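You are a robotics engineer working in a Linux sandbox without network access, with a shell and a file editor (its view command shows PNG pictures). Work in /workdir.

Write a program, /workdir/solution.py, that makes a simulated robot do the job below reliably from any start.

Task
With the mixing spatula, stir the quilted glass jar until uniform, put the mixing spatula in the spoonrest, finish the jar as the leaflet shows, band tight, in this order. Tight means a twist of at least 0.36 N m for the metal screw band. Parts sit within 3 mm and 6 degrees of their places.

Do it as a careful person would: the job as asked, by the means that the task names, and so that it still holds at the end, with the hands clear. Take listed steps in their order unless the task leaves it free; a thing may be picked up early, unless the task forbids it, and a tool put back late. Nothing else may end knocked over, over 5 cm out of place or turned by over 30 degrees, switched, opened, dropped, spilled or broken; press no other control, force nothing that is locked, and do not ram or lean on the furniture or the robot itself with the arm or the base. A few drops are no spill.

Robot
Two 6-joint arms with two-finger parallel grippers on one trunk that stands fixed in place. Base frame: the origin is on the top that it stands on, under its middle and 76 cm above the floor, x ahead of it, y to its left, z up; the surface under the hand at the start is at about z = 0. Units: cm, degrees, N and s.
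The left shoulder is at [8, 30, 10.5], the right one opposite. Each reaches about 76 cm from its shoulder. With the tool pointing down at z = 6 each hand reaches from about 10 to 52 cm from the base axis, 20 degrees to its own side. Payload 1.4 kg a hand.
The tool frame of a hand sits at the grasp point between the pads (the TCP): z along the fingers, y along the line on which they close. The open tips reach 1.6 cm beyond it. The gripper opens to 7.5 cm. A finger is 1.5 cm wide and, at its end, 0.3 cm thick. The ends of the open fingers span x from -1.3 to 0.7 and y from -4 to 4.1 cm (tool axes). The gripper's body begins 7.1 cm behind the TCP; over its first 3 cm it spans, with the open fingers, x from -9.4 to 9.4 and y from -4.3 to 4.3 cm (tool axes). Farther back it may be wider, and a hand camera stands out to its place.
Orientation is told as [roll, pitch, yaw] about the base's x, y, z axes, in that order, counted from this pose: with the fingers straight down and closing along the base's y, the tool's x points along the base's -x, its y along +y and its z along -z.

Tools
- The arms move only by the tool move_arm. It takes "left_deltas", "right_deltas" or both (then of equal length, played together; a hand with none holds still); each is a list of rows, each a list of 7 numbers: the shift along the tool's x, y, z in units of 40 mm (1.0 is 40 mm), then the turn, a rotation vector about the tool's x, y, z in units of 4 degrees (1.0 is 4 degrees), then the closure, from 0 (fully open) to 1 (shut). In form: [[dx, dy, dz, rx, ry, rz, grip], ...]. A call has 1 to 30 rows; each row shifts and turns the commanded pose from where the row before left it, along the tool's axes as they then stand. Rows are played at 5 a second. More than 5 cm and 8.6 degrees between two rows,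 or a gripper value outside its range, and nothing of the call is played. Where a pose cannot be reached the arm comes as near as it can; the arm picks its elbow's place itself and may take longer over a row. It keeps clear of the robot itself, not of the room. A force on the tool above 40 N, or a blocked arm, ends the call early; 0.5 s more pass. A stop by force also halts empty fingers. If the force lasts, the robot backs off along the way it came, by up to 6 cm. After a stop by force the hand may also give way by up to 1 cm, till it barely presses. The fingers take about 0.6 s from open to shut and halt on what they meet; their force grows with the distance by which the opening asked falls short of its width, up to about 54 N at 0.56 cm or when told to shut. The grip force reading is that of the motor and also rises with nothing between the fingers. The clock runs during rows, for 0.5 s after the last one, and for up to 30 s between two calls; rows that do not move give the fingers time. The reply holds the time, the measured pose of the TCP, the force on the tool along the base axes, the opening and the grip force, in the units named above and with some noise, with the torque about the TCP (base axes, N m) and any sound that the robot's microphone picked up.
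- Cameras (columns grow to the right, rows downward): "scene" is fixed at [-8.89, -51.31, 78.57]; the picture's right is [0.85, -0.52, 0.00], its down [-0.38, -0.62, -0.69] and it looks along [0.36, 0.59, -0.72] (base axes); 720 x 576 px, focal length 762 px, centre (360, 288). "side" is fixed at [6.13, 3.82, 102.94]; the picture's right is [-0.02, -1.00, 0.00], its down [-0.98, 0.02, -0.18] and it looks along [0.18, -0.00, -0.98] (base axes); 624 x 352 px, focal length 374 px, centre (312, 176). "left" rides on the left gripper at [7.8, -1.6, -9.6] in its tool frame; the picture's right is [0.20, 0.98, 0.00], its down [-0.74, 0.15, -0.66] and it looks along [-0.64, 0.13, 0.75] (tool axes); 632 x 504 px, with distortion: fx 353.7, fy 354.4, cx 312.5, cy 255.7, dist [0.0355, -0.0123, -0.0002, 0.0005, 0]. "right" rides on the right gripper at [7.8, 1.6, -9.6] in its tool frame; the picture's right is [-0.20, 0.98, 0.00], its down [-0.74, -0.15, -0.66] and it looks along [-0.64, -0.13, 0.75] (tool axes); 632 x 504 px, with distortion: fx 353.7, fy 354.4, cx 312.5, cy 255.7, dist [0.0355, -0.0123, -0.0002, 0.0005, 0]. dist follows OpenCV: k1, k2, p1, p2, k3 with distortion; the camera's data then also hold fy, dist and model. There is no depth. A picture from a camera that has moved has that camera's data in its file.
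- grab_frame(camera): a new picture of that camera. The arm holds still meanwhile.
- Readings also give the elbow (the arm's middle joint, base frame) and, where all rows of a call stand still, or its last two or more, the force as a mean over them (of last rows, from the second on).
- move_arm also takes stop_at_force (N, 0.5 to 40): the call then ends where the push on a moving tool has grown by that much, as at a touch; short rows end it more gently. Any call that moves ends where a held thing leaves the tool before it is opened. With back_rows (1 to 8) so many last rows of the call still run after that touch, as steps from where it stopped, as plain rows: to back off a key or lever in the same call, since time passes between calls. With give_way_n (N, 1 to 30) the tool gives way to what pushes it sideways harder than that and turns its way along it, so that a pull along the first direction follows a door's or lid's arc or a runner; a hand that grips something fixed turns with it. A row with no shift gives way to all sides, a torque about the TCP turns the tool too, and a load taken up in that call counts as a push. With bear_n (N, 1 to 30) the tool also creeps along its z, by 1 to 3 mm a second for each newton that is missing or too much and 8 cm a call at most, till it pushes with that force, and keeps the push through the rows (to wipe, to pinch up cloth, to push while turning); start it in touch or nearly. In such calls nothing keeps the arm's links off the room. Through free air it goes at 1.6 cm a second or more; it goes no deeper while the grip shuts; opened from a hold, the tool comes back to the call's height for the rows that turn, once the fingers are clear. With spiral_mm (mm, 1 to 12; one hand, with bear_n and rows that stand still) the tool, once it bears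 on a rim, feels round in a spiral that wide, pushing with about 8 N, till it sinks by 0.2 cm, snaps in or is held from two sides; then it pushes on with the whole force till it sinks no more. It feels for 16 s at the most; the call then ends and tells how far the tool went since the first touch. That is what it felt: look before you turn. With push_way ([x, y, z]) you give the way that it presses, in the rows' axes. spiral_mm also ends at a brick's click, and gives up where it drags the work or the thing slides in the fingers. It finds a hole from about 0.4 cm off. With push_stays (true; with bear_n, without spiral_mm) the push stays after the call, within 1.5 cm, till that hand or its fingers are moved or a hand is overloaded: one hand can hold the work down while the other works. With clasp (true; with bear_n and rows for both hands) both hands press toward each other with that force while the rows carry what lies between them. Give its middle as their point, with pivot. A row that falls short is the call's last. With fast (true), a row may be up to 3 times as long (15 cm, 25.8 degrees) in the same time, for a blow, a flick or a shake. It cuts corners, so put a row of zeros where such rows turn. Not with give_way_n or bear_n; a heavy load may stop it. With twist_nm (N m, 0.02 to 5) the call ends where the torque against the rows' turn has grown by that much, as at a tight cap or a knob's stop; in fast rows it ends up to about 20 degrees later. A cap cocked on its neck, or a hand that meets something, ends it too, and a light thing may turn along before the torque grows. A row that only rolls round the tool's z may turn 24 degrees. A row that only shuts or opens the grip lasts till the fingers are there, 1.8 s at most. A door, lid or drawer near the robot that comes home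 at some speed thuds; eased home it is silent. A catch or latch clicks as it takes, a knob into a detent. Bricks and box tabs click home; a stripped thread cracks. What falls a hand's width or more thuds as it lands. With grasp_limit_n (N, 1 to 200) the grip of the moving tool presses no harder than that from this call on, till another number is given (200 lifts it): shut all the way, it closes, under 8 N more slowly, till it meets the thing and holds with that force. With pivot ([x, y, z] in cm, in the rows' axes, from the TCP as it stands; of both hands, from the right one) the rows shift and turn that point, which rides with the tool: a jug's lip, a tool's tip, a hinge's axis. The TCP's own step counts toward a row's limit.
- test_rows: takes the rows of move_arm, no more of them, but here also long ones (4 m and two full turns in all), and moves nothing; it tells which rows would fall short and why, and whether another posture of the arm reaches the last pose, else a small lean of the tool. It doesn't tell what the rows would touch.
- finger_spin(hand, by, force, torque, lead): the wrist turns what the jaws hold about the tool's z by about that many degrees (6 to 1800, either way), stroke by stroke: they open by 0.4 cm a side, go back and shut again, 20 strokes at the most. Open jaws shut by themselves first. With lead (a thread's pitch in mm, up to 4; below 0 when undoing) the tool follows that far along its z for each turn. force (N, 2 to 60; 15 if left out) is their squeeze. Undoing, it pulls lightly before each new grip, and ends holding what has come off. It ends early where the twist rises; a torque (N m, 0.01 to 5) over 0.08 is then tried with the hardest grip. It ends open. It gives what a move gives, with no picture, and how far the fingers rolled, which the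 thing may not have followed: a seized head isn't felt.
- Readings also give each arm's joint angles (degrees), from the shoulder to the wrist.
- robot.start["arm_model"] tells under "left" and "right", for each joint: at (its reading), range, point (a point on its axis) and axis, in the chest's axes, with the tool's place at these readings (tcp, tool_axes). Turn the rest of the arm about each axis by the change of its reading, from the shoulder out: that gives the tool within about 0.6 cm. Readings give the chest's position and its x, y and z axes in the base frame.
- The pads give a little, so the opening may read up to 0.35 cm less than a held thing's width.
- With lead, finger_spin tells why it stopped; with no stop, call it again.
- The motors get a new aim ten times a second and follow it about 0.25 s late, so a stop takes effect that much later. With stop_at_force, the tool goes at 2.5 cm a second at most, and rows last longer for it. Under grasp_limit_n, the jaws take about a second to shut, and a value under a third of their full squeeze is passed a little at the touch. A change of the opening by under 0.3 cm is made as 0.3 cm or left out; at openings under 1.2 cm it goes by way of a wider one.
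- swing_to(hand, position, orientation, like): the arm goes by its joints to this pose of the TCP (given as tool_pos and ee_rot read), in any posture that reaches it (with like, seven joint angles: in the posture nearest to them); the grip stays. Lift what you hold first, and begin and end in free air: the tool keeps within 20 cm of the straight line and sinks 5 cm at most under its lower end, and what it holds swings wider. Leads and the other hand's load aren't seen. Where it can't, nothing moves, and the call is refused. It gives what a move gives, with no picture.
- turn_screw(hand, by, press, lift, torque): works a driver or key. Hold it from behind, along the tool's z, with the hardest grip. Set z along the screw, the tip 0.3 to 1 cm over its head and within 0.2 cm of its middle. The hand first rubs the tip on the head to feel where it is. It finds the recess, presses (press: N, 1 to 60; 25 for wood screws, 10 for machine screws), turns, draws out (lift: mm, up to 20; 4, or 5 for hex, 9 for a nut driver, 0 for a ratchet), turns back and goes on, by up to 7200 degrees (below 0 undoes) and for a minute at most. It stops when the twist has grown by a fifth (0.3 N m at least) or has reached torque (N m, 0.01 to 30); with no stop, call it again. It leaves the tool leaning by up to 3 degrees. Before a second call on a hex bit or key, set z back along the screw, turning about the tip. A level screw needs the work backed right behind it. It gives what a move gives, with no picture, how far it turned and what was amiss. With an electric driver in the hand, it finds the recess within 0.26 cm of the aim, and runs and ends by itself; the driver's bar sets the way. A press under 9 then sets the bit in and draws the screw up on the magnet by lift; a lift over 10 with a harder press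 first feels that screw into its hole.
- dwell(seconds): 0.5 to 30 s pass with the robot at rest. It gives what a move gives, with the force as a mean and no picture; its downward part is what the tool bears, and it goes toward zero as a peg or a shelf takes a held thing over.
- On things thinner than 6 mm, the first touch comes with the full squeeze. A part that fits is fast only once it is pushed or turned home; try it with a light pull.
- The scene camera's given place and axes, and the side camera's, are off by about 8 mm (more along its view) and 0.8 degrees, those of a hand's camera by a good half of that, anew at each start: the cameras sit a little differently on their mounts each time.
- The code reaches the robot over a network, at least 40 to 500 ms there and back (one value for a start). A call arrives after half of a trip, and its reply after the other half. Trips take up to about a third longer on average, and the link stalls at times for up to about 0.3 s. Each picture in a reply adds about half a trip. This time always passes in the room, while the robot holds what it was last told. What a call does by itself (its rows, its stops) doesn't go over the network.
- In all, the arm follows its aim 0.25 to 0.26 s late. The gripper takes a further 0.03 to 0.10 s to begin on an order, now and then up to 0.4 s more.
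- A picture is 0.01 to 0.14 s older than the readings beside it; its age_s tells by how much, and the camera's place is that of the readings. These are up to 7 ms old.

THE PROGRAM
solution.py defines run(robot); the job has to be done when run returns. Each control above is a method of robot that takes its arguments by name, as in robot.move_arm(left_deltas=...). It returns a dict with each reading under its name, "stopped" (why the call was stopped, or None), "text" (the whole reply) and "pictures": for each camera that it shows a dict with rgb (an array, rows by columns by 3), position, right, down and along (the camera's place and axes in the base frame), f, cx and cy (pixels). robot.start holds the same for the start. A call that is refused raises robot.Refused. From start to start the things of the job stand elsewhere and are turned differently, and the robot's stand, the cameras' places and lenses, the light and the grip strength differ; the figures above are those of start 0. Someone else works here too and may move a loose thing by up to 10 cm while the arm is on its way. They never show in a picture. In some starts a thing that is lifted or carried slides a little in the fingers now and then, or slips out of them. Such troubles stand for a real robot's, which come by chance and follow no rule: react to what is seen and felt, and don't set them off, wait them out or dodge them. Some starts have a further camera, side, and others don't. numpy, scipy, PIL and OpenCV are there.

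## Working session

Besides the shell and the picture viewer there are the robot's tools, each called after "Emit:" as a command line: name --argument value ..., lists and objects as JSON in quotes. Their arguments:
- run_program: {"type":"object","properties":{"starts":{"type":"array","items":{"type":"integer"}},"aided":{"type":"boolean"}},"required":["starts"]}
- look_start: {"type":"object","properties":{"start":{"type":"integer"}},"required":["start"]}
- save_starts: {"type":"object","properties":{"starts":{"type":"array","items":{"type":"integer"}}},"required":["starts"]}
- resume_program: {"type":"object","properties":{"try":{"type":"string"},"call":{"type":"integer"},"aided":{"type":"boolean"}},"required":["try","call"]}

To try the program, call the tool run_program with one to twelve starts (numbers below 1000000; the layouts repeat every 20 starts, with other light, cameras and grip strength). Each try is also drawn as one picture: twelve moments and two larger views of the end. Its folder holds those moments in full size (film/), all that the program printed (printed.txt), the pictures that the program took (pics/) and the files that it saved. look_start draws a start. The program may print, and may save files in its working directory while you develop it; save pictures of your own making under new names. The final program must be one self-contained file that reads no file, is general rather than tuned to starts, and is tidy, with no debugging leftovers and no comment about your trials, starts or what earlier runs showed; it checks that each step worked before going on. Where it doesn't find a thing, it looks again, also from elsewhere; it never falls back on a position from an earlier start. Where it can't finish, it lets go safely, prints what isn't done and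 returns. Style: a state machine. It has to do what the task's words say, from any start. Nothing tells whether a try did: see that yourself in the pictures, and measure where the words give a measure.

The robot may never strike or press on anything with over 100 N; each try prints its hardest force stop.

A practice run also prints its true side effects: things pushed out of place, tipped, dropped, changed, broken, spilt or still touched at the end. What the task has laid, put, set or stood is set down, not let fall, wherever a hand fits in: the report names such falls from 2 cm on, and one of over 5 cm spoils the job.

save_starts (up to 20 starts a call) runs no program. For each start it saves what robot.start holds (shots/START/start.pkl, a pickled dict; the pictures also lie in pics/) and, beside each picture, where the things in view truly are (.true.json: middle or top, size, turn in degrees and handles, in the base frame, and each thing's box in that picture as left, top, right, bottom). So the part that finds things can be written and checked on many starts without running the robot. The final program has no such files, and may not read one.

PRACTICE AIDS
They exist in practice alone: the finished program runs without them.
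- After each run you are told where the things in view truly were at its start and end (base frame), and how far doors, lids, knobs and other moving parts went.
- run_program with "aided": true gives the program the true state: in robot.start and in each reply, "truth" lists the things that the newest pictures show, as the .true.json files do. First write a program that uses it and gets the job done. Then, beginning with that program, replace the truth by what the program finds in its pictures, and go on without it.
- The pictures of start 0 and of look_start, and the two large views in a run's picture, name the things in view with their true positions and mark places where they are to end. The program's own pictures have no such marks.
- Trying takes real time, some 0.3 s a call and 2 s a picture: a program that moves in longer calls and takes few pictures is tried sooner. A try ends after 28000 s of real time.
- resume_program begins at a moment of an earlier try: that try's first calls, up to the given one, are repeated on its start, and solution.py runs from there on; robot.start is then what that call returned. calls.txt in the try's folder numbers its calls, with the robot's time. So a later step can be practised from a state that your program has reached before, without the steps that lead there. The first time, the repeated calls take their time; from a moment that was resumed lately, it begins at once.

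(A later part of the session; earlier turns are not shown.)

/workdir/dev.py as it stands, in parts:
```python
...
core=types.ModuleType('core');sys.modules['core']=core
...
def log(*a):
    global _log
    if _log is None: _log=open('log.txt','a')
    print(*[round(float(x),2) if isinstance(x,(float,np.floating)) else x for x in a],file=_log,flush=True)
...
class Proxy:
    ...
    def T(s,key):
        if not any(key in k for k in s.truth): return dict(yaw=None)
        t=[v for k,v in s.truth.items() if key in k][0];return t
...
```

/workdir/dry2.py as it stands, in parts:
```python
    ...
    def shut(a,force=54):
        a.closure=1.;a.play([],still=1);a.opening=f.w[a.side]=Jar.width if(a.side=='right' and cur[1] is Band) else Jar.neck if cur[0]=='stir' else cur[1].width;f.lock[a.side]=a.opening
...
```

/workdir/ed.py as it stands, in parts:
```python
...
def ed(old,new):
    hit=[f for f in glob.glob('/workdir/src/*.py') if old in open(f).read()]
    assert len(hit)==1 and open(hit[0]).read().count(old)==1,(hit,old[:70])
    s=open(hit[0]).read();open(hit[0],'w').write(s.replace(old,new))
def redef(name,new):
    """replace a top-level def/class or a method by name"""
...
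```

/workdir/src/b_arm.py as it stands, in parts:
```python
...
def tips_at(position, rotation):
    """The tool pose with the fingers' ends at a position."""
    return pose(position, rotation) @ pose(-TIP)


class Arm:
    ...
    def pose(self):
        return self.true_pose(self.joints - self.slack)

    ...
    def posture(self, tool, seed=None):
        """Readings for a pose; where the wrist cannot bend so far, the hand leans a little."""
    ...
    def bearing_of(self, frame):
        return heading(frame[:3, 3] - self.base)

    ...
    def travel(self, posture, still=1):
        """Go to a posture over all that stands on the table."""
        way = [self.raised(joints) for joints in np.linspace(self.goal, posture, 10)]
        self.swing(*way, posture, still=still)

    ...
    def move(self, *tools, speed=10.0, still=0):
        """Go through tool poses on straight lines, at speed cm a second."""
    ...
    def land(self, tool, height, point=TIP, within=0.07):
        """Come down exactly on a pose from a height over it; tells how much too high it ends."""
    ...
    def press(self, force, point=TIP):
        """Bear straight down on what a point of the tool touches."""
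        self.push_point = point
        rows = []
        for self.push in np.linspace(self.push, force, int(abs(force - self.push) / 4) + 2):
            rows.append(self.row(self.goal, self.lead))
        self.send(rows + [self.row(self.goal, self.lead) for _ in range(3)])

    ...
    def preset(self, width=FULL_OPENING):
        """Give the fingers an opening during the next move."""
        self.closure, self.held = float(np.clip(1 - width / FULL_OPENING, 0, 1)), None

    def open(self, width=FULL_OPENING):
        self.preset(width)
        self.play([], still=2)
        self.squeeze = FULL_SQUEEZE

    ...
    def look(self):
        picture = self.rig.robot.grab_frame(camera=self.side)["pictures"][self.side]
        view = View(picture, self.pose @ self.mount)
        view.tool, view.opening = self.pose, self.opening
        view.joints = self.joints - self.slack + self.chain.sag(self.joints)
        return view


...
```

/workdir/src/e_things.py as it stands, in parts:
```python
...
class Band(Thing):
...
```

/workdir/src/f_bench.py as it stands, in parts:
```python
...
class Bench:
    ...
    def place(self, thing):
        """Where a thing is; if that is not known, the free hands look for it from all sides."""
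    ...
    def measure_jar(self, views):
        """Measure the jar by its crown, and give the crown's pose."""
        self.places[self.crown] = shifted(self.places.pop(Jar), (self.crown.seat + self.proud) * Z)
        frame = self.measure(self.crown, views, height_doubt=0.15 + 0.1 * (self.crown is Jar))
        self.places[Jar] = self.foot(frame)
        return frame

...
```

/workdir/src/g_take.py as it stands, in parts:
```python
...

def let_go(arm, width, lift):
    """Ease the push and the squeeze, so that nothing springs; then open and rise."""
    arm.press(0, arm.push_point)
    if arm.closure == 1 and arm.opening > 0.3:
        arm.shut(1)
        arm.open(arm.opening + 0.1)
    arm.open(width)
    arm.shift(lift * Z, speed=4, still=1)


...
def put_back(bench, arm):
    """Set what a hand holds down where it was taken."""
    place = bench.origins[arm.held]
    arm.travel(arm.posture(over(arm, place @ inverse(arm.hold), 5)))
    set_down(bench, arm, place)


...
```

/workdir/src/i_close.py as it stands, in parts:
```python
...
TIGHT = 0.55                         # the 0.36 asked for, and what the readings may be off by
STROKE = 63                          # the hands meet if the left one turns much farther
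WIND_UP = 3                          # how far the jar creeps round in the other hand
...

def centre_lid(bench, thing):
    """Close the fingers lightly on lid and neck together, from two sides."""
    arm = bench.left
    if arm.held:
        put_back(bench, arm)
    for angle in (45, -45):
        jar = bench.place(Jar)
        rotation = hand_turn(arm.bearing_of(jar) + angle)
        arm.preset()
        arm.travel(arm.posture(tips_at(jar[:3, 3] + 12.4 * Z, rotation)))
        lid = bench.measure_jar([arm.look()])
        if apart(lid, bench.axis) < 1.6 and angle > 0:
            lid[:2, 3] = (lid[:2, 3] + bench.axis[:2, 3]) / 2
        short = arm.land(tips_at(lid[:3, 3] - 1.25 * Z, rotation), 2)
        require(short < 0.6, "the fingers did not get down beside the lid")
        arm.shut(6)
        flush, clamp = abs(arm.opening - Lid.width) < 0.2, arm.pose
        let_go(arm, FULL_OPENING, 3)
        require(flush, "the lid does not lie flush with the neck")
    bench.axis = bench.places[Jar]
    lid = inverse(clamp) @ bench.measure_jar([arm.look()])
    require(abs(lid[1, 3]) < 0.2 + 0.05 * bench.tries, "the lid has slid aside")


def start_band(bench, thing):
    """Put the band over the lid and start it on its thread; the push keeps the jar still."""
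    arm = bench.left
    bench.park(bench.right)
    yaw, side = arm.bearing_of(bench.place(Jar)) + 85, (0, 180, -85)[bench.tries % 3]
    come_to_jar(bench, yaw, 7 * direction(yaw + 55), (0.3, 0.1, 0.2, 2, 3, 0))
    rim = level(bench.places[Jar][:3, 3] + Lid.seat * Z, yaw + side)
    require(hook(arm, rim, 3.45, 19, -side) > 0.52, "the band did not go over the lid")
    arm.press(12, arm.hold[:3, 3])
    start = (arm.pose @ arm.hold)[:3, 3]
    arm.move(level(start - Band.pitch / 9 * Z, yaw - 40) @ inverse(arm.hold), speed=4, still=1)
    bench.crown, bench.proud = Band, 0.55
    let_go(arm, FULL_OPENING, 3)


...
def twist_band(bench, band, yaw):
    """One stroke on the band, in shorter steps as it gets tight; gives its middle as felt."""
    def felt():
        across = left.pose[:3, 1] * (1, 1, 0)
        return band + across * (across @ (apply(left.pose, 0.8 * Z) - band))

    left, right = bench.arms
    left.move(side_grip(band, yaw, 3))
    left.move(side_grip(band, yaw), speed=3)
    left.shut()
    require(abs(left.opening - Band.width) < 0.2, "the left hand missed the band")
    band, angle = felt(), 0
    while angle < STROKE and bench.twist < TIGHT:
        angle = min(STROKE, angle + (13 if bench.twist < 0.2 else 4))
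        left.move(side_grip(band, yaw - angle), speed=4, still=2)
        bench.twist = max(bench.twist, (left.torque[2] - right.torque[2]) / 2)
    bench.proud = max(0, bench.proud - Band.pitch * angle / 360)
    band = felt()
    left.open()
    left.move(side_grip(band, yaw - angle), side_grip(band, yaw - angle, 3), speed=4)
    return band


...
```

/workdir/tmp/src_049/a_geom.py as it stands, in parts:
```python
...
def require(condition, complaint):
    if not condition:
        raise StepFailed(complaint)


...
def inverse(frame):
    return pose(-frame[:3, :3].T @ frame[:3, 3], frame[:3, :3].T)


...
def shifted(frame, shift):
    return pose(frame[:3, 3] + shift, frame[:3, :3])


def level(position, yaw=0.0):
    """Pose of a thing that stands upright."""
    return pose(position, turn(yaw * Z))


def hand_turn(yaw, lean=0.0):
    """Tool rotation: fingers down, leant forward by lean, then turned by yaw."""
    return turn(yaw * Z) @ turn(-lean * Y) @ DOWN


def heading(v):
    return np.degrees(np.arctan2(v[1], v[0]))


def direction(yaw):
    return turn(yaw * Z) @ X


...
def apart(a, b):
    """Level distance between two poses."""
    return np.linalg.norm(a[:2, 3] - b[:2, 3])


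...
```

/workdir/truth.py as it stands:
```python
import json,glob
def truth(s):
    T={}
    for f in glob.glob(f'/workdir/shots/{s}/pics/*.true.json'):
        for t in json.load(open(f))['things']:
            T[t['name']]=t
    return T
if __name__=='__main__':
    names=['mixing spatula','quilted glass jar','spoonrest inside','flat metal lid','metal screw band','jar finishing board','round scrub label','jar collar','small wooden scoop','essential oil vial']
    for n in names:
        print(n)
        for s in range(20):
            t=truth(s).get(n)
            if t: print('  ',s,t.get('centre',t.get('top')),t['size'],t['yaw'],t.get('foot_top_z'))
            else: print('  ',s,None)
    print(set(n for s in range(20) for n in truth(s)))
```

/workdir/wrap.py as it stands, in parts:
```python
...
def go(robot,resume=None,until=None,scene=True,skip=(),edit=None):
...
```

```bash
cd /workdir && for s in 15 16 17 20 21 22 23 24 26; do echo "--- $s"; grep -v '^#\|find' runs/057_start$s/log.txt | sed -n '/== lay the lid/,/== tighten/p' | grep -v 'band  \[\|^==.*take' | sed -E 's/ call [0-9]+ t .*//; s/ y-?[0-9]+ t[0-9]+ q/ q/; s/ +/ /g' | cut -c1-110 | head -32; done
```

```text
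--- 15
== lay the lid on
 fit 31 lid _held ['l118'] [33.45 11.98 12.77] q0.87 d0.07 T [33.7, 11.5, 13.1] 
 fit 32 jar ['l118'] [30.89 5.42 -0.7 ] q0.61 d0.60 T [31.1, 5.1, 5.1] 
 land 121 [-0.04 0.02 0.35]
 shut 123 6.68 [-0.2 0.2 1.2]
 ~ 124 lid [30.9 5.1 10.2] y-116 t0
 fit 33 lid ['l127'] [30.78 5.46 9.96] q0.76 d0.37 T [30.9, 5.1, 10.2] 
== centre the lid
 fit 34 lid ['l130'] [30.82 5.44 10.01] q0.74 d0.07 T [30.9, 5.1, 10.2] 
 land 132 [-0.04 0.02 -0. ]
 shut 133 6.65 [-0.1 0.7 0.9]
 shut 135 6.65 [-0.6 0.4 0.8]
 fit 35 lid ['l140'] [30.81 5.37 10.11] q0.59 d0.17 T [30.9, 5.1, 10.2] 
 land 142 [-0.08 0.03 -0.18]
 shut 143 6.68 [0.3 0.3 0.6]
 shut 145 6.68 [ 0.3 -0. 1.8]
 fit 36 lid ['l149'] [30.81 5.28 9.94] q0.57 d0.09 T [31.1, 5.1, 10.2] 
 land 161 [-0.19 0.01 -0.11]
 shut 163 7.21 [ 0.2 -0.1 0. ]
== start the band
 fit 39 band _held ['l166'] [29.99 12.24 12.56] q0.74 d0.08 T [30.4, 11.9, 13.6] 1
 fit 40 lid ['l166'] [30.69 5.45 10.05] q0.71 d0.23 T [31.1, 5.1, 10.2] 
 ~ 169 jar [31.3 5.3 5.2] y-89 t3
 ~ 169 lid [31.4 5.5 10.3] y-115 t3
 hook 170 0.61
 ~ 172 jar [31. 5.3 5.1] y-95 t0
 ~ 172 lid [31. 5.3 10.2] y-121 t0
 shut 174 7.28 [-0.9 0.8 0.2]
 ~ 175 band [31. 5.3 10.3] y-21 t0
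 ~ 177 jar [31.1 5.2 7.4] y-96 t0
 ~ 177 lid [31.1 5.2 12.6] y-121 t0
 ~ 177 band [31.1 5.2 12.6] y-21 t0
--- 16
== lay the lid on
 fit 31 lid _held ['l125'] [34.83 11.95 12.49] q0.83 d0.07 T [33.9, 11.6, 12.9] 
 fit 32 jar ['l125'] [32.01 5.32 -0.63] q0.58 d0.24 T [31.1, 5.1, 5.1] 
 land 129 [0.02 0.03 0.27]
 shut 131 6.7 [-0.2 -0.3 1.8]
 ~ 132 lid [31.1 5. 10.2] y-66 t0
 fit 33 lid ['l135'] [32.04 5.51 9.78] q0.77 d0.22 T [31.1, 5.0, 10.2] 
== centre the lid
 fit 34 lid ['l138'] [32.06 5.41 9.75] q0.76 d0.10 T [31.1, 5.0, 10.2] 
 land 141 [-0.01 -0.02 -0.11]
 shut 142 6.66 [-0.2 0.4 0.7]
 shut 144 6.7 [-0.2 0.6 1.8]
 fit 35 lid ['l149'] [32.09 5.22 9.75] q0.54 d0.20 T [31.1, 5.0, 10.2] 
 land 152 [-0.06 -0.01 0. ]
 shut 153 6.7 [-0.4 0.2 1.4]
 shut 155 6.7 [-0.2 0. 1.5]
 ~ 157 lid [31.5 5.1 10.2] y-68 t0
 fit 36 lid ['l159'] [32.36 5.34 9.8 ] q0.59 d0.30 T [31.4, 5.1, 10.2] 
!! centre the lid 159 the lid has slid aside
== centre the lid
 fit 37 lid ['l166'] [32.42 5.54 9.78] q0.79 d0.22 T [31.4, 5.1, 10.2] 
 land 171 [-0.04 0.04 -0.01]
 shut 172 6.66 [-0.1 0.2 1.2]
 shut 174 6.7 [-0.2 0.2 1.8]
 ~ 176 lid [31.2 5.5 10.2] y-70 t0
 fit 38 lid ['l179'] [32.24 5.68 9.77] q0.56 d0.23 T [31.2, 5.5, 10.2] 
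 land 182 [-0.03 0.06 0.03]
 shut 183 6.66 [-0.5 0.2 1.5]
 shut 185 6.7 [-1.3 0.6 0.9]
 fit 39 lid ['l189'] [32.15 5.75 9.73] q0.56 d0.12 T [31.2, 5.5, 10.2] 
 land 198 [-0.06 0.02 0. ]
 shut 200 7.18 [ 1.1 -0.4 0.1]
--- 17
== lay the lid on
 fit 34 lid _held ['l141'] [33.76 12.07 12.68] q0.85 d0.06 T [33.7, 11.7, 12.8] 1
 fit 35 jar ['l141'] [30.99 5.42 -0.51] q0.74 d0.21 T [31.1, 5.1, 5.1] 
 land 144 [ 0.05 -0.02 0.33]
 shut 146 6.69 [-0.3 0.4 0.4]
 ~ 147 lid [30.9 5. 10.2] y-105 t0
 fit 36 lid ['l150'] [30.92 5.46 10.05] q0.74 d0.28 T [30.9, 5.0, 10.2] 
== centre the lid
 fit 37 lid ['l153'] [30.95 5.39 10.12] q0.72 d0.10 T [30.9, 5.0, 10.2] 
 land 157 [ 0.05 0.05 -0.11]
 shut 158 6.69 [-0. 0.4 0.5]
 shut 160 6.69 [-0.4 0.6 0.8]
 fit 38 lid ['l165'] [30.98 5.09 10.05] q0.61 d0.31 T [30.9, 4.8, 10.2] 
 land 168 [-0.05 0.01 -0.05]
 shut 169 6.66 [ 0.6 -0.1 1.3]
 shut 171 6.69 [ 0.4 -0. 1.4]
 ~ 172 lid [31.1 4.8 10.2] y-105 t0
 ~ 173 lid [30.7 4.9 10.2] y-105 t0
 fit 39 lid ['l175'] [30.67 5.08 9.98] q0.61 d0.31 T [30.7, 4.9, 10.2] 
!! centre the lid 175 the lid has slid aside
== centre the lid
 fit 40 lid ['l182'] [30.73 5.2 10.06] q0.70 d0.14 T [30.7, 4.9, 10.2] 
 land 184 [-0.03 0.01 -0.14]
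 shut 185 6.72 [-0.4 0.7 0.7]
 shut 187 6.72 [-0.3 0.8 0.7]
 fit 41 lid ['l192'] [30.74 5.34 10.09] q0.63 d0.15 T [30.7, 5.1, 10.2] 
 land 194 [ 0.02 0.04 -0.03]
 shut 195 6.69 [-0.3 1.1 0.2]
 shut 197 6.69 [-0.4 0.5 0.8]
 ~ 199 lid [31.1 5. 10.2] y-106 t0
 fit 42 lid ['l201'] [31.08 5.27 10.06] q0.60 d0.34 T [31.1, 5.0, 10.2] 
 land 210 [-0.05 0. -0.07]
--- 20
== lay the lid on
 fit 34 lid _held ['l146'] [33.9 11.66 12.76] q0.89 d0.12 T [34.0, 11.3, 13.1] 2
 fit 35 jar ['l146'] [30.97 5.21 -0.64] q0.68 d0.23 T [31.2, 5.1, 5.1] 
 land 152 [ 0.06 -0.04 0.42]
 shut 154 6.7 [ 1. -0.8 3. ]
 ~ 155 lid [31.1 5. 10.2] y-3 t0
 fit 36 lid ['l158'] [30.91 5.37 9.89] q0.81 d0.29 T [31.1, 5.1, 10.2] 
== centre the lid
 fit 37 lid ['l161'] [31. 5.38 9.96] q0.78 d0.11 T [31.1, 5.1, 10.2] 
 land 165 [-0.08 0.01 0. ]
 shut 166 6.67 [ 0.3 -0. 1.2]
 shut 168 6.67 [ 0.2 -0.1 1.5]
 fit 38 lid ['l173'] [30.98 5.34 9.88] q0.60 d0.04 T [31.1, 5.1, 10.2] 
 land 176 [-0.05 0.01 -0.03]
 shut 177 6.67 [-0.2 0.9 0.4]
 shut 179 6.7 [0.2 0.2 1.3]
 fit 39 lid ['l183'] [30.97 5.41 10. ] q0.59 d0.12 T [31.1, 5.1, 10.2] 
 land 193 [-0.1 -0.05 0.06]
 shut 195 7.22 [0.9 0.4 0.5]
== start the band
 fit 42 band _held ['l198'] [30.16 12.36 12.44] q0.76 d0.07 T [30.4, 12.2, 13.5] 
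 fit 43 lid ['l198'] [30.93 5.21 10.14] q0.78 d0.32 T [31.1, 5.1, 10.2] 
 ~ 201 jar [31.5 5.3 5.2] y-90 t3
 ~ 201 lid [31.6 5.4 10.3] y-2 t3
 hook 202 0.56
 ~ 204 jar [31.6 5.7 5.1] y-109 t0
 ~ 204 lid [31.5 5.6 10.2] y-21 t0
 shut 206 7.31 [-0.3 1.4 1.1]
 ~ 207 band [31.6 5.6 10.3] y-90 t0
 ~ 209 jar [31.8 5.4 7.4] y-110 t0
 ~ 209 lid [31.8 5.3 12.6] y-22 t0
 ~ 209 band [31.8 5.4 12.7] y-90 t0
--- 21
== lay the lid on
 fit 31 lid _held ['l118'] [32.7 11.69 12.83] q0.88 d0.07 T [33.9, 11.5, 12.8] 1
 fit 32 jar ['l118'] [29.62 5.23 -0.13] q0.66 d0.18 T [31.2, 5.1, 5.1] 
 land 122 [-0.19 0.11 0.2 ]
 shut 124 6.7 [-0. 0.6 1.8]
 ~ 125 lid [30.7 5.2 10.2] y-97 t0
 fit 33 lid ['l128'] [29.41 5.25 10.26] q0.76 d0.23 T [30.7, 5.1, 10.2] 
== centre the lid
 fit 34 lid ['l131'] [29.44 5.25 10.35] q0.78 d0.10 T [30.7, 5.1, 10.2] 
 land 133 [-0.05 0.13 -0.09]
 shut 134 6.65 [-0.2 -0.6 0.5]
 shut 136 6.67 [-0.5 -0.1 1. ]
 fit 35 lid ['l141'] [29.44 5.3 10.39] q0.73 d0.14 T [30.7, 5.2, 10.2] 
 land 144 [0.08 0.03 0.76]
!! centre the lid 144 the fingers did not get down beside the lid
== centre the lid
 fit 36 lid ['l151'] [29.28 5.3 10.31] q0.77 d0.16 T [30.5, 5.1, 10.2] 
 land 153 [-0.08 0.06 -0.08]
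 shut 154 6.65 [ 0.4 -0.6 1.7]
 shut 156 6.67 [ 0.1 -0.6 2.1]
 fit 37 lid ['l161'] [29.24 5.28 10.38] q0.69 d0.13 T [30.5, 5.2, 10.2] 
 land 163 [ 0.04 -0.07 0.8 ]
!! centre the lid 163 the fingers did not get down beside the lid
== centre the lid
 fit 38 lid ['l170'] [29.33 5.42 10.31] q0.73 d0.17 T [30.5, 5.2, 10.2] 
 land 172 [-0.13 0.05 -0.12]
 shut 173 6.65 [ 0.4 -1. 2.1]
 shut 175 6.67 [ 0.4 -0.6 1.7]
 fit 39 lid ['l180'] [29.24 5.32 10.38] q0.68 d0.18 T [30.5, 5.2, 10.2] 
 land 182 [0.22 0.01 0.76]
!! centre the lid 182 the fingers did not get down beside the lid
== centre the lid
--- 22
== lay the lid on
 fit 31 lid _held ['l121'] [33.86 11.36 12.88] q0.78 d0.08 T [34.0, 11.6, 13.2] 2
 fit 32 jar ['l121'] [30.81 4.92 -0.03] q0.60 d0.23 T [31.1, 5.1, 5.1] 
 land 125 [-0.01 -0.02 0.11]
 shut 127 6.69 [ 0. -0. 0.3]
 ~ 128 lid [30.9 5.1 10.2] y8 t0
 fit 33 lid ['l131'] [30.73 4.93 9.88] q0.70 d0.39 T [30.9, 5.1, 10.2] 
== centre the lid
 fit 34 lid ['l134'] [30.8 4.9 9.92] q0.72 d0.09 T [30.9, 5.1, 10.2] 
 land 139 [-0.03 0.03 -0.01]
 shut 140 6.69 [-0.6 0.4 0.8]
 shut 142 6.69 [-0.6 0.6 0.7]
 fit 35 lid ['l147'] [30.74 4.68 9.96] q0.67 d0.24 T [30.9, 5.1, 10.2] 
 land 152 [0.04 0. 0. ]
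 shut 153 6.67 [0. 0.5 0.4]
 shut 155 6.69 [0.2 0.5 1.4]
 fit 36 lid ['l159'] [30.87 4.69 9.87] q0.66 d0.13 T [31.1, 5.1, 10.2] 
 land 167 [-0.11 0.05 -0.01]
 shut 169 7.22 [ 1. -0.6 0.1]
== start the band
 fit 39 band _held ['l172'] [30.22 11.79 12.31] q0.63 d0.20 T [30.5, 11.9, 13.6] 1
 fit 40 lid ['l172'] [30.67 4.84 10.18] q0.66 d0.39 T [31.1, 5.1, 10.2] 
 hook 176 0.75
 ~ 178 jar [29.8 5.4 5.1] y-126 t1
 ~ 178 lid [29.9 5.6 10.3] y-28 t1
 ~ 179 spatula [42.1 -7.3 0.7] y91 t0
 shut 180 7.3 [-0.6 0.3 1.3]
 ~ 181 lid [29.8 5.3 10.2] y-26 t0
 ~ 181 band [29.7 5.3 10.3] y0 t0
 ~ 183 jar [30.2 5. 7.4] y-125 t1
 ~ 183 lid [30.2 5. 12.6] y-26 t1
 ~ 183 band [30.2 5. 12.6] y0 t1
--- 23
== lay the lid on
 fit 31 lid _held ['l120'] [33.5 10.67 12.64] q0.90 d0.05 T [33.8, 11.6, 13.0] 
 fit 32 jar ['l120'] [30.52 4.2 -0.67] q0.63 d0.53 T [31.1, 5.1, 5.1] 
 land 123 [-0.09 0.09 0.24]
 shut 125 6.66 [ 0.4 -0.2 1.5]
 ~ 126 lid [31. 5.2 10.2] y-72 t0
 fit 33 lid ['l129'] [30.46 4.21 9.9 ] q0.76 d0.28 T [31.0, 5.1, 10.2] 
== centre the lid
 fit 34 lid ['l132'] [30.48 4.2 9.87] q0.74 d0.04 T [31.0, 5.1, 10.2] 
 land 135 [-0. -0. 0.2]
 shut 136 6.66 [-0.8 1.5 0.6]
 shut 138 6.69 [-0.6 0.8 0.6]
 fit 35 lid ['l143'] [30.33 4.18 9.91] q0.68 d0.15 T [31.0, 5.1, 10.2] 
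 land 148 [-0.02 -0.02 0.1 ]
 shut 149 6.69 [-0.2 0.7 0.2]
 shut 151 6.69 [-0.2 0.6 0.5]
 ~ 153 lid [31.2 5. 10.2] y-72 t0
 fit 36 lid ['l155'] [30.5 4.16 9.95] q0.67 d0.18 T [31.1, 5.0, 10.2] 
 land 166 [-0.05 0.03 0.02]
 shut 168 7.2 [ 1.1 -0.7 1. ]
== start the band
 fit 39 band _held ['l171'] [30.13 11.22 12.44] q0.76 d0.14 T [30.4, 12.2, 13.4] 1
 fit 40 lid ['l171'] [30.66 4.11 10.1 ] q0.73 d0.26 T [31.1, 5.0, 10.2] 
 ~ 174 jar [31.4 5.3 5.1] y-90 t2
 ~ 174 lid [31.4 5.5 10.3] y-72 t2
 hook 175 0.58
 ~ 177 jar [30.7 5.5 5.1] y-108 t0
 ~ 177 lid [30.7 5.5 10.2] y-90 t0
 shut 179 7.29 [-0.6 0.4 1.1]
 ~ 180 band [30.7 5.4 10.3] y-23 t0
 ~ 182 jar [31.2 5. 7.5] y-109 t1
 ~ 182 lid [31.2 5. 12.7] y-91 t1
--- 24
== lay the lid on
 fit 31 lid _held ['l120'] [33.31 11.38 13.03] q0.87 d0.08 T [33.9, 11.8, 13.0] 1
 fit 32 jar ['l120'] [30.22 4.66 -0.32] q0.67 d0.28 T [31.1, 5.1, 5.1] 
 land 124 [ 0.05 0.1 -0.07]
 shut 126 6.69 [-0.7 0.8 0.1]
 ~ 127 lid [30.9 5.1 10.2] y-88 t0
 fit 33 lid ['l130'] [30.23 4.79 10.25] q0.78 d0.30 T [30.9, 5.1, 10.2] 
== centre the lid
 fit 34 lid ['l133'] [30.3 4.8 10.3] q0.73 d0.09 T [30.9, 5.1, 10.2] 
 land 136 [-0.05 0.04 -0.09]
 shut 137 6.69 [-0.1 -0.1 2.1]
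 shut 139 6.69 [-0.5 -0. 1.7]
 ~ 141 lid [31. 5.5 10.2] y-86 t0
 fit 35 lid ['l144'] [30.22 4.95 10.29] q0.67 d0.18 T [31.0, 5.5, 10.2] 
 land 146 [-0.06 0.07 0.12]
 shut 147 6.66 [ 0.7 -0.4 0.6]
 shut 149 6.69 [ 0.4 -0.2 1.8]
 fit 36 lid ['l153'] [30.15 5.15 10.24] q0.65 d0.21 T [30.9, 5.7, 10.2] 
 land 161 [-0.1 0.05 -0.07]
 shut 163 7.2 [-0.9 0.3 0.2]
== start the band
 fit 39 band _held ['l167'] [29.7 12.14 12.97] q0.74 d0.11 T [30.4, 12.5, 13.7] 1
 fit 40 lid ['l167'] [30.07 5.3 10.38] q0.66 d0.21 T [30.9, 5.7, 10.2] 
 ~ 170 lid [31.2 5.8 10.3] y-85 t2
 hook 171 -0.13
!! start the band 171 the band did not go over the lid
== centre the lid
 land 183 [ 0.11 -0.12 0.31]
 shut 185 7.3 [-0.4 0. 2. ]
 ~ 188 band [28.5 24.7 3.8] y-60 t0
 ~ 190 band [30.6 6.6 12.7] y65 t1
 ~ 191 band [30.7 5.7 12.7] y69 t1
--- 26
== lay the lid on
 fit 36 lid _held ['l157'] [33.81 12.85 12.77] q0.85 d0.24 T [33.9, 11.6, 13.0] 1
 fit 37 jar ['l157'] [31.06 6.18 -0.46] q0.67 d0.36 T [31.1, 5.1, 5.1] 
 land 163 [0. 0.01 0.1 ]
 shut 165 6.69 [-0.4 -0. 0.1]
 ~ 166 lid [31. 5.1 10.2] y29 t0
 fit 38 lid ['l169'] [31.03 6.18 9.96] q0.84 d0.13 T [31.0, 5.1, 10.2] 
== centre the lid
 fit 39 lid ['l172'] [31.09 6.17 10.06] q0.82 d0.12 T [31.0, 5.1, 10.2] 
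 land 175 [-0.02 0.09 -0.13]
 shut 176 6.69 [-0.2 -0.1 0.9]
 shut 178 6.69 [-0.5 -0.1 0.7]
 fit 40 lid ['l183'] [31.09 6.03 9.97] q0.70 d0.14 T [31.0, 5.2, 10.2] 
 land 186 [-0.04 0.02 0.03]
 shut 187 6.65 [ 0.3 -0.1 1.5]
 shut 189 6.69 [0.4 0.5 1.8]
 fit 41 lid ['l193'] [31.1 6.04 9.9 ] q0.69 d0.06 T [31.1, 5.2, 10.2] 
 land 205 [-0.07 -0.02 -0.15]
 shut 207 7.18 [0.4 0.4 0.4]
== start the band
 fit 44 band _held ['l210'] [30.08 13.02 12.74] q0.75 d0.17 T [30.4, 12.1, 13.7] 1
 fit 45 lid ['l210'] [30.93 6.2 10.13] q0.80 d0.29 T [31.1, 5.2, 10.2] 
 ~ 213 lid [31.1 5.4 10.3] y29 t1
 hook 214 0.69
 ~ 216 jar [31.1 5.8 5.1] y-112 t1
 ~ 216 lid [31.2 5.7 10.3] y6 t1
 shut 218 7.22 [0.1 1. 0.5]
 ~ 219 band [31.1 5.7 10.3] y-47 t1
 ~ 221 jar [31.2 5.6 7.3] y-113 t1
 ~ 221 lid [31.2 5.6 12.5] y6 t1
 ~ 221 band [31.1 5.5 12.5] y-47 t1
== tighten the band
```

```bash
cd /workdir && cat ed.py
cat > /tmp/e1.py <<'E'
import sys; sys.path.insert(0,'/workdir')
from ed import *
redef('let_go','''def let_go(arm, width, lift):
    """Ease the push and the squeeze, so that nothing springs; then open, slide off and rise."""
    ahead = pose(-arm.held.entry * X) if arm.held else pose()
    arm.press(0, arm.push_point)
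    if arm.closure == 1 and arm.opening > 0.3:
        arm.shut(1)
    arm.open(width)
    arm.move(arm.target @ ahead, shifted(arm.target @ ahead, lift * Z), speed=4, still=1)
''')
redef('centre_lid','''def nudge_lid(bench, lid):
    """Push a lid that overhangs the neck back, with the side of the shut fingers."""
    def tool(radius, height):
        return tips_at(bench.axis[:3, 3] + radius * direction(way) + height * Z, rotation)

    arm, way = bench.left, heading(lid[:3, 3] - bench.axis[:3, 3])
    bearing, outside = arm.bearing_of(lid), apart(lid, bench.axis) + 4.6
    rotation = hand_turn(bearing + (way - bearing) % 180 - 90)
    arm.preset(0)
    arm.travel(arm.posture(tool(outside, 12.4)))
    arm.move(tool(outside, 9.5), tool(3.8, 9.5), tool(4.6, 9.5), tool(4.6, 12.4), speed=3)


def view_lid(bench, angle):
    """Hover over the lid with open fingers; gives its pose and the hand's rotation."""
    arm, jar = bench.left, bench.place(Jar)
    rotation = hand_turn(arm.bearing_of(jar) + angle)
    arm.preset()
    arm.travel(arm.posture(tips_at(jar[:3, 3] + 12.4 * Z, rotation)))
    lid = bench.measure_jar([arm.look()])
    if apart(lid, bench.axis) > 2.5:
        bench.axis = bench.places[Jar]
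    return lid, rotation


def centre_lid(bench, thing):
    """Bring the lid flush with the neck: the fingers close up to both, from two sides."""
    arm = bench.left
    if arm.held:
        put_back(bench, arm)
    for angle in (45, -45):
        lid, rotation = view_lid(bench, angle)
        if apart(lid, bench.axis) > 0.55:
            nudge_lid(bench, lid)
            lid, rotation = view_lid(bench, angle)
        lid[:2, 3] = (lid[:2, 3] + bench.axis[:2, 3]) / 2
        short = arm.land(tips_at(lid[:3, 3] - 1.25 * Z, rotation), 2)
        require(short < 0.6, "the fingers did not get down beside the lid")
        arm.open(Lid.width + 0.2)
        flush = arm.opening < Lid.width + 0.4
        let_go(arm, FULL_OPENING, 3)
        require(flush, "the lid does not lie flush with the neck")
    bench.measure_jar([arm.look()])
    bench.axis = bench.places[Jar]
''')
ed('''    arm.press(12, arm.hold[:3, 3])
    start = (arm.pose @ arm.hold)[:3, 3]
    arm.move(level(start - Band.pitch / 9 * Z, yaw - 40) @ inverse(arm.hold), speed=4, still=1)
    bench.crown, bench.proud = Band, 0.55
''','''    arm.press(12, arm.hold[:3, 3])
    if START:
        start = (arm.pose @ arm.hold)[:3, 3]
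        arm.move(level(start, -START) @ pose(-start) @ arm.target, speed=2, still=1)
    bench.crown, bench.proud = Band, 0.6
''')
ed('''    band, angle = felt(), 0
''','''    band, angle = felt(), 0
    if bench.proud > 0.5:
        left.press(4, 0.8 * Z)
''')
ed('''    bench.proud = max(0, bench.proud - Band.pitch * angle / 360)
''','''    bench.proud = max(0, bench.proud - Band.pitch * angle / 360)
    if left.push:
        left.press(0, 0.8 * Z)
''')
ed('''STROKE = 63 ''','''START = 0
STROKE = 63 ''')
E
python /tmp/e1.py; grep -n '^== ' runs/057_start19/log.txt | cut -c1-80; grep -n '^== \|^end' runs/057_start26/log.txt | cut -c1-80; cat dry2.py | head -120
```

```text
import glob
def ed(old,new):
    hit=[f for f in glob.glob('/workdir/src/*.py') if old in open(f).read()]
    assert len(hit)==1 and open(hit[0]).read().count(old)==1,(hit,old[:70])
    s=open(hit[0]).read();open(hit[0],'w').write(s.replace(old,new))
def redef(name,new):
    """replace a top-level def/class or a method by name"""
    import re
    for f in glob.glob('/workdir/src/*.py'):
        L=open(f).read().split('\n')
        for i,l in enumerate(L):
            m=re.match(r'( *)(def|class) %s\b'%name,l)
            if m:
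                j=i+1
                while j<len(L) and (not L[j].strip() or len(L[j])-len(L[j].lstrip())>len(m[1])): j+=1
                if new:
                    while not L[j-1].strip(): j-=1
                open(f,'w').write('\n'.join(L[:i]+(new.strip('\n').split('\n') if new else [])+L[j:]));return
    raise KeyError(name)
1:== survey the table call 0 t 0 06:53:46
12:== take the spatula call 62 t 113.6 06:58:51
17:== stir call 72 t 161.0 06:59:24
24:== lay the spatula in the spoonrest call 91 t 204.8 07:01:11
31:== take the lid call 106 t 238.9 07:01:59
36:== lay the lid on call 116 t 257.5 07:02:29
43:== centre the lid call 129 t 282.9 07:03:29
54:== centre the lid call 157 t 335.1 07:04:56
62:== centre the lid call 179 t 378.4 07:06:13
72:== take the band call 204 t 425.7 07:07:41
77:== start the band call 217 t 449.5 07:08:15
92:== tighten the band call 232 t 485.2 07:09:50
102:== tighten the band call 242 t 508.9 07:10:42
131:== take the label call 333 t 702.0 07:19:56
145:== stick the label on call 348 t 744.3 07:22:06
177:== smooth the label call 373 t 796.2 07:26:29
180:== take the collar call 388 t 824.2 07:28:24
185:== fit the collar call 397 t 843.5 07:29:00
191:== seat the collar call 409 t 867.4 07:30:15
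194:== take the scoop call 419 t 884.7 07:31:29
199:== stand the scoop in its ear call 431 t 907.4 07:32:02
213:== take the vial call 466 t 960.4 07:33:58
218:== stand the vial in its ear call 476 t 979.6 07:34:26
1:== survey the table call 0 t 0 06:54:06
12:== take the spatula call 62 t 89.5 06:58:51
20:== take the spatula call 78 t 141.9 06:59:32
26:== stir call 107 t 200.4 07:00:36
33:== lay the spatula in the spoonrest call 126 t 237.7 07:02:06
40:== take the lid call 142 t 267.9 07:02:49
45:== lay the lid on call 153 t 286.4 07:03:10
52:== centre the lid call 170 t 315.6 07:04:09
62:== take the band call 194 t 351.9 07:05:08
67:== start the band call 208 t 373.3 07:05:32
79:== tighten the band call 222 t 399.5 07:06:38
89:== tighten the band call 232 t 418.5 07:07:27
117:== take the label call 323 t 583.1 07:13:43
130:== stick the label on call 338 t 621.9 07:15:02
157:== smooth the label call 361 t 663.5 07:18:32
160:== take the collar call 376 t 686.8 07:19:53
165:== fit the collar call 386 t 702.4 07:20:15
171:== seat the collar call 398 t 722.7 07:21:21
174:== take the scoop call 408 t 736.8 07:22:26
179:== stand the scoop in its ear call 418 t 752.3 07:22:45
193:== take the vial call 443 t 782.5 07:24:03
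198:== stand the vial in its ear call 452 t 796.5 07:24:21
212:end call 481 t 837.0 07:25:47 support [np.int64(2664), np.int64(2723)]
"""oracle dry run: python dry2.py layout [thing dx dy]..."""
import sys
from dev import *
from truth import truth
from hands import hand,cKDTree
src=open('/workdir/dry.py').read();exec(src[src.index('class Fake'):src.index('os.makedirs')])
KEY={'jar':'quilted','lid':'flat metal','band':'screw band','label':'scrub label','collar':'collar','scoop':'scoop','vial':'vial','spatula':'spatula','spoonrest':'spoonrest','board':'board'}
ST=dict(STATES);BEND=-2
def dry(s,moves={},check=True,only=None,verbose=False):
    T=truth(s);f=Fake();b=Bench(f);cur=[None,None];worst={};where={}
    def true(th):
        t=[v for k,v in T.items() if KEY[th.name] in k][0];c=np.array(t.get('centre',t.get('top')));m=moves.get(th.name,(0,0,0))
        return level(np.r_[c[:2]+m[:2],th.heights[0]],(t['yaw']+(0 if th in(Spatula,Spoonrest) else 90)+m[2])*(len(th.yaws)>1))
    other=[(26,34.5,2.1,10.5),(33.5,41.5,1.7,8.2),(48.5,43.5,4.5,8),(-1,0,2.6,30),(0,0,5,6),(35.5,-2.7,2.2,1.8),(51.5,-23,4.5,5)]
    def survey(s):
        s.park(*s.arms)
        for th in THINGS: s.places[th]=true(th)
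        s.clutter=np.array([np.r_[x,y,0]+r*direction(a) for x,y,r,h in other for a in range(0,360,45)])
    Bench.survey=survey;core.fit_edges=lambda e,g,v,sp,*a,**k:(g,.9-(sp[4]==7)*abs(np.degrees(np.arcsin((inverse(v[0].tool)@g)[2,0]))-BEND)/900);core.tint=core.turned_by=lambda *a:0.;core.SWIRLS=(1,);core.ROUNDS=(1,1)
    def shut(a,force=54):
        a.closure=1.;a.play([],still=1);a.opening=f.w[a.side]=Jar.width if(a.side=='right' and cur[1] is Band) else Jar.neck if cur[0]=='stir' else cur[1].width;f.lock[a.side]=a.opening
    Arm.press=lambda a,*x:None;Arm.shut=shut;f.lock={};f.rows=0;ma=f.move_arm;rp=f.rep;f.tq=0
    def rep():
        for k in list(f.lock):
            if f.w[k]>f.lock[k]: del f.lock[k]
            else: f.w[k]=f.lock[k]
        r=rp()
        if len(f.lock)==2 and cur[1] is Band: f.tq+=1
        r['left_wrist_torque']=[0,0,1.2*(f.tq>7)];return r
    f.rep=rep;H={}
    def note(k,d):
        if d<worst.get((cur[0],k),9):
            worst[cur[0],k]=d;fr=sys._getframe()
            while '/src/' not in fr.f_code.co_filename or 'b_arm' in fr.f_code.co_filename: fr=fr.f_back
            where[cur[0],k]='@%s:%d'%(fr.f_code.co_name,fr.f_lineno)+(' %s %s %s %s'%(b.left.true_pose(f.q['left'])[:3,3].round(),f.q['left'].round(),b.right.true_pose(f.q['right'])[:3,3].round(),f.q['right'].round()) if verbose else '')
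    def move_arm(**kw):
        for k in('left','right'):
            for row in kw.get(k+'_deltas',[]):
                f.rep=lambda:None;ma(**{k+'_deltas':[row]});f.t-=.9;f.rep=rep
                note('joint',f.c[k].margin(f.q[k])/2)
                if not check: continue
                W={}
                for a in b.arms:
                    w=round(max(f.w[a.side],f.lock.get(a.side,0)))
                    if(a.side,w)not in H: H[a.side,w]=hand(a,w)[::5]
                    W[a.side]=apply(a.true_pose(f.q[a.side]),H[a.side,w])
                a=getattr(b,k);P=W[k]
                if a.held is Spatula: P=np.vstack([P,apply(a.true_pose(f.q[k])@a.hold,np.linspace(-Spatula.tip,Spatula.tip,18))])
                if np.linalg.norm(W['left'].mean(0)-W['right'].mean(0))<35: note('hands',cKDTree(W['left' if k=='right' else 'right']).query(P,distance_upper_bound=3)[0].min()-.5)
                for x,y,r,h in other: note('o%d'%y,np.hypot(np.maximum(np.hypot(P[:,0]-x,P[:,1]-y)-r,0),np.maximum(P[:,2]-h,0)).min())
                for th,F in b.places.items():
                    if th is not cur[1] and th is not a.held and th not in(Board,Spoonrest) and(F[2,3]<8 or th in(Scoop,Vial)): note(th.name,th.distance(F,P).min())
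                m=(P[:,1]>-12)&(P[:,1]<27)&(P[:,2]<27)
                if m.any(): note('leaf',((48.8+.58*P[m,2]-P[m,0])*.865).min())
        f.t+=.9;f.rows+=1;return rep()
    f.move_arm=move_arm
    def ws(n,g):
        def h(b,th):
            cur[:]=n,th
            if only and not any(o in n for o in only+('survey',)): return
            try: return g(b,th)
            except StepFailed as e: print('!!',n,e);raise KeyboardInterrupt
        return h
    for k,v in ST.items(): STATES[k]=(ws(k,v[0]),)+v[1:]
    try: work(b,ORDER[0]);cur[0]='end';b.park(*b.arms)
    except KeyboardInterrupt: pass
    print(s,moves,'t',round(f.t),'calls',f.rows,('\n' if verbose else '; ').join('%s/%s %.1f%s'%(k[0].replace(' the ',' ')[:14],k[1],v,where[k]) for k,v in worst.items() if v<1 and not(k[1]=='jar' and not k[0].startswith('take'))),flush=True)
if __name__=='__main__':
    for s in sys.argv[1:]: dry(int(s))
```

```bash
cd /workdir && cat > solution.py <<'E'
import sys; sys.path.insert(0,'/workdir')
from wrap import *
def run(robot):
    k=int(np.asarray(robot.start['pictures']['left']['rgb']).sum())%6
    core.START=8*(k%2);log('variant start',core.START,'offset',k//2==0)
    ctj=core.come_to_jar
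    def ctj2(b,*a):
        r=ctj(b,*a)
        if b.left.held is Lid and k//2==0: b.left.hold=shifted(b.left.hold,.85*direction(np.random.uniform(0,360)))
        return r
    core.come_to_jar=ctj2
    op=Arm.open
    def op2(a,*w):
        op(a,*w);log('   open',a.rig.robot.n,w,a.opening,a.rig.robot.T('flat metal').get('centre'))
    Arm.open=op2
    go(robot,skip=ORDER[1:4],until='take the label')
E
python dry2.py 8 14
```

```text
!! tighten the band the band binds before it is down
8 {} t 242 calls 97 stir/hands -0.1@swirl:92; tighten band/joint 0.8@tighten_band:145; tighten band/hands -0.0@twist_band:121
!! tighten the band the band binds before it is down
14 {} t 246 calls 98 stir/hands -0.0@swirl:92; tighten band/joint 0.8@tighten_band:145; tighten band/hands -0.0@twist_band:121
```

```bash
cd /workdir && sed -i 's/f.tq>7/f.tq>32/' dry2.py && python dry2.py 8
```

```text
8 {} t 541 calls 223 stir/hands -0.1@swirl:92; tighten band/joint 0.8@tighten_band:145; tighten band/hands -0.0@twist_band:121; take label/collar 0.0@hold_board:29; stick label on/joint 0.6@stick_label:89; take collar/vial 0.6@pick_up:22
```

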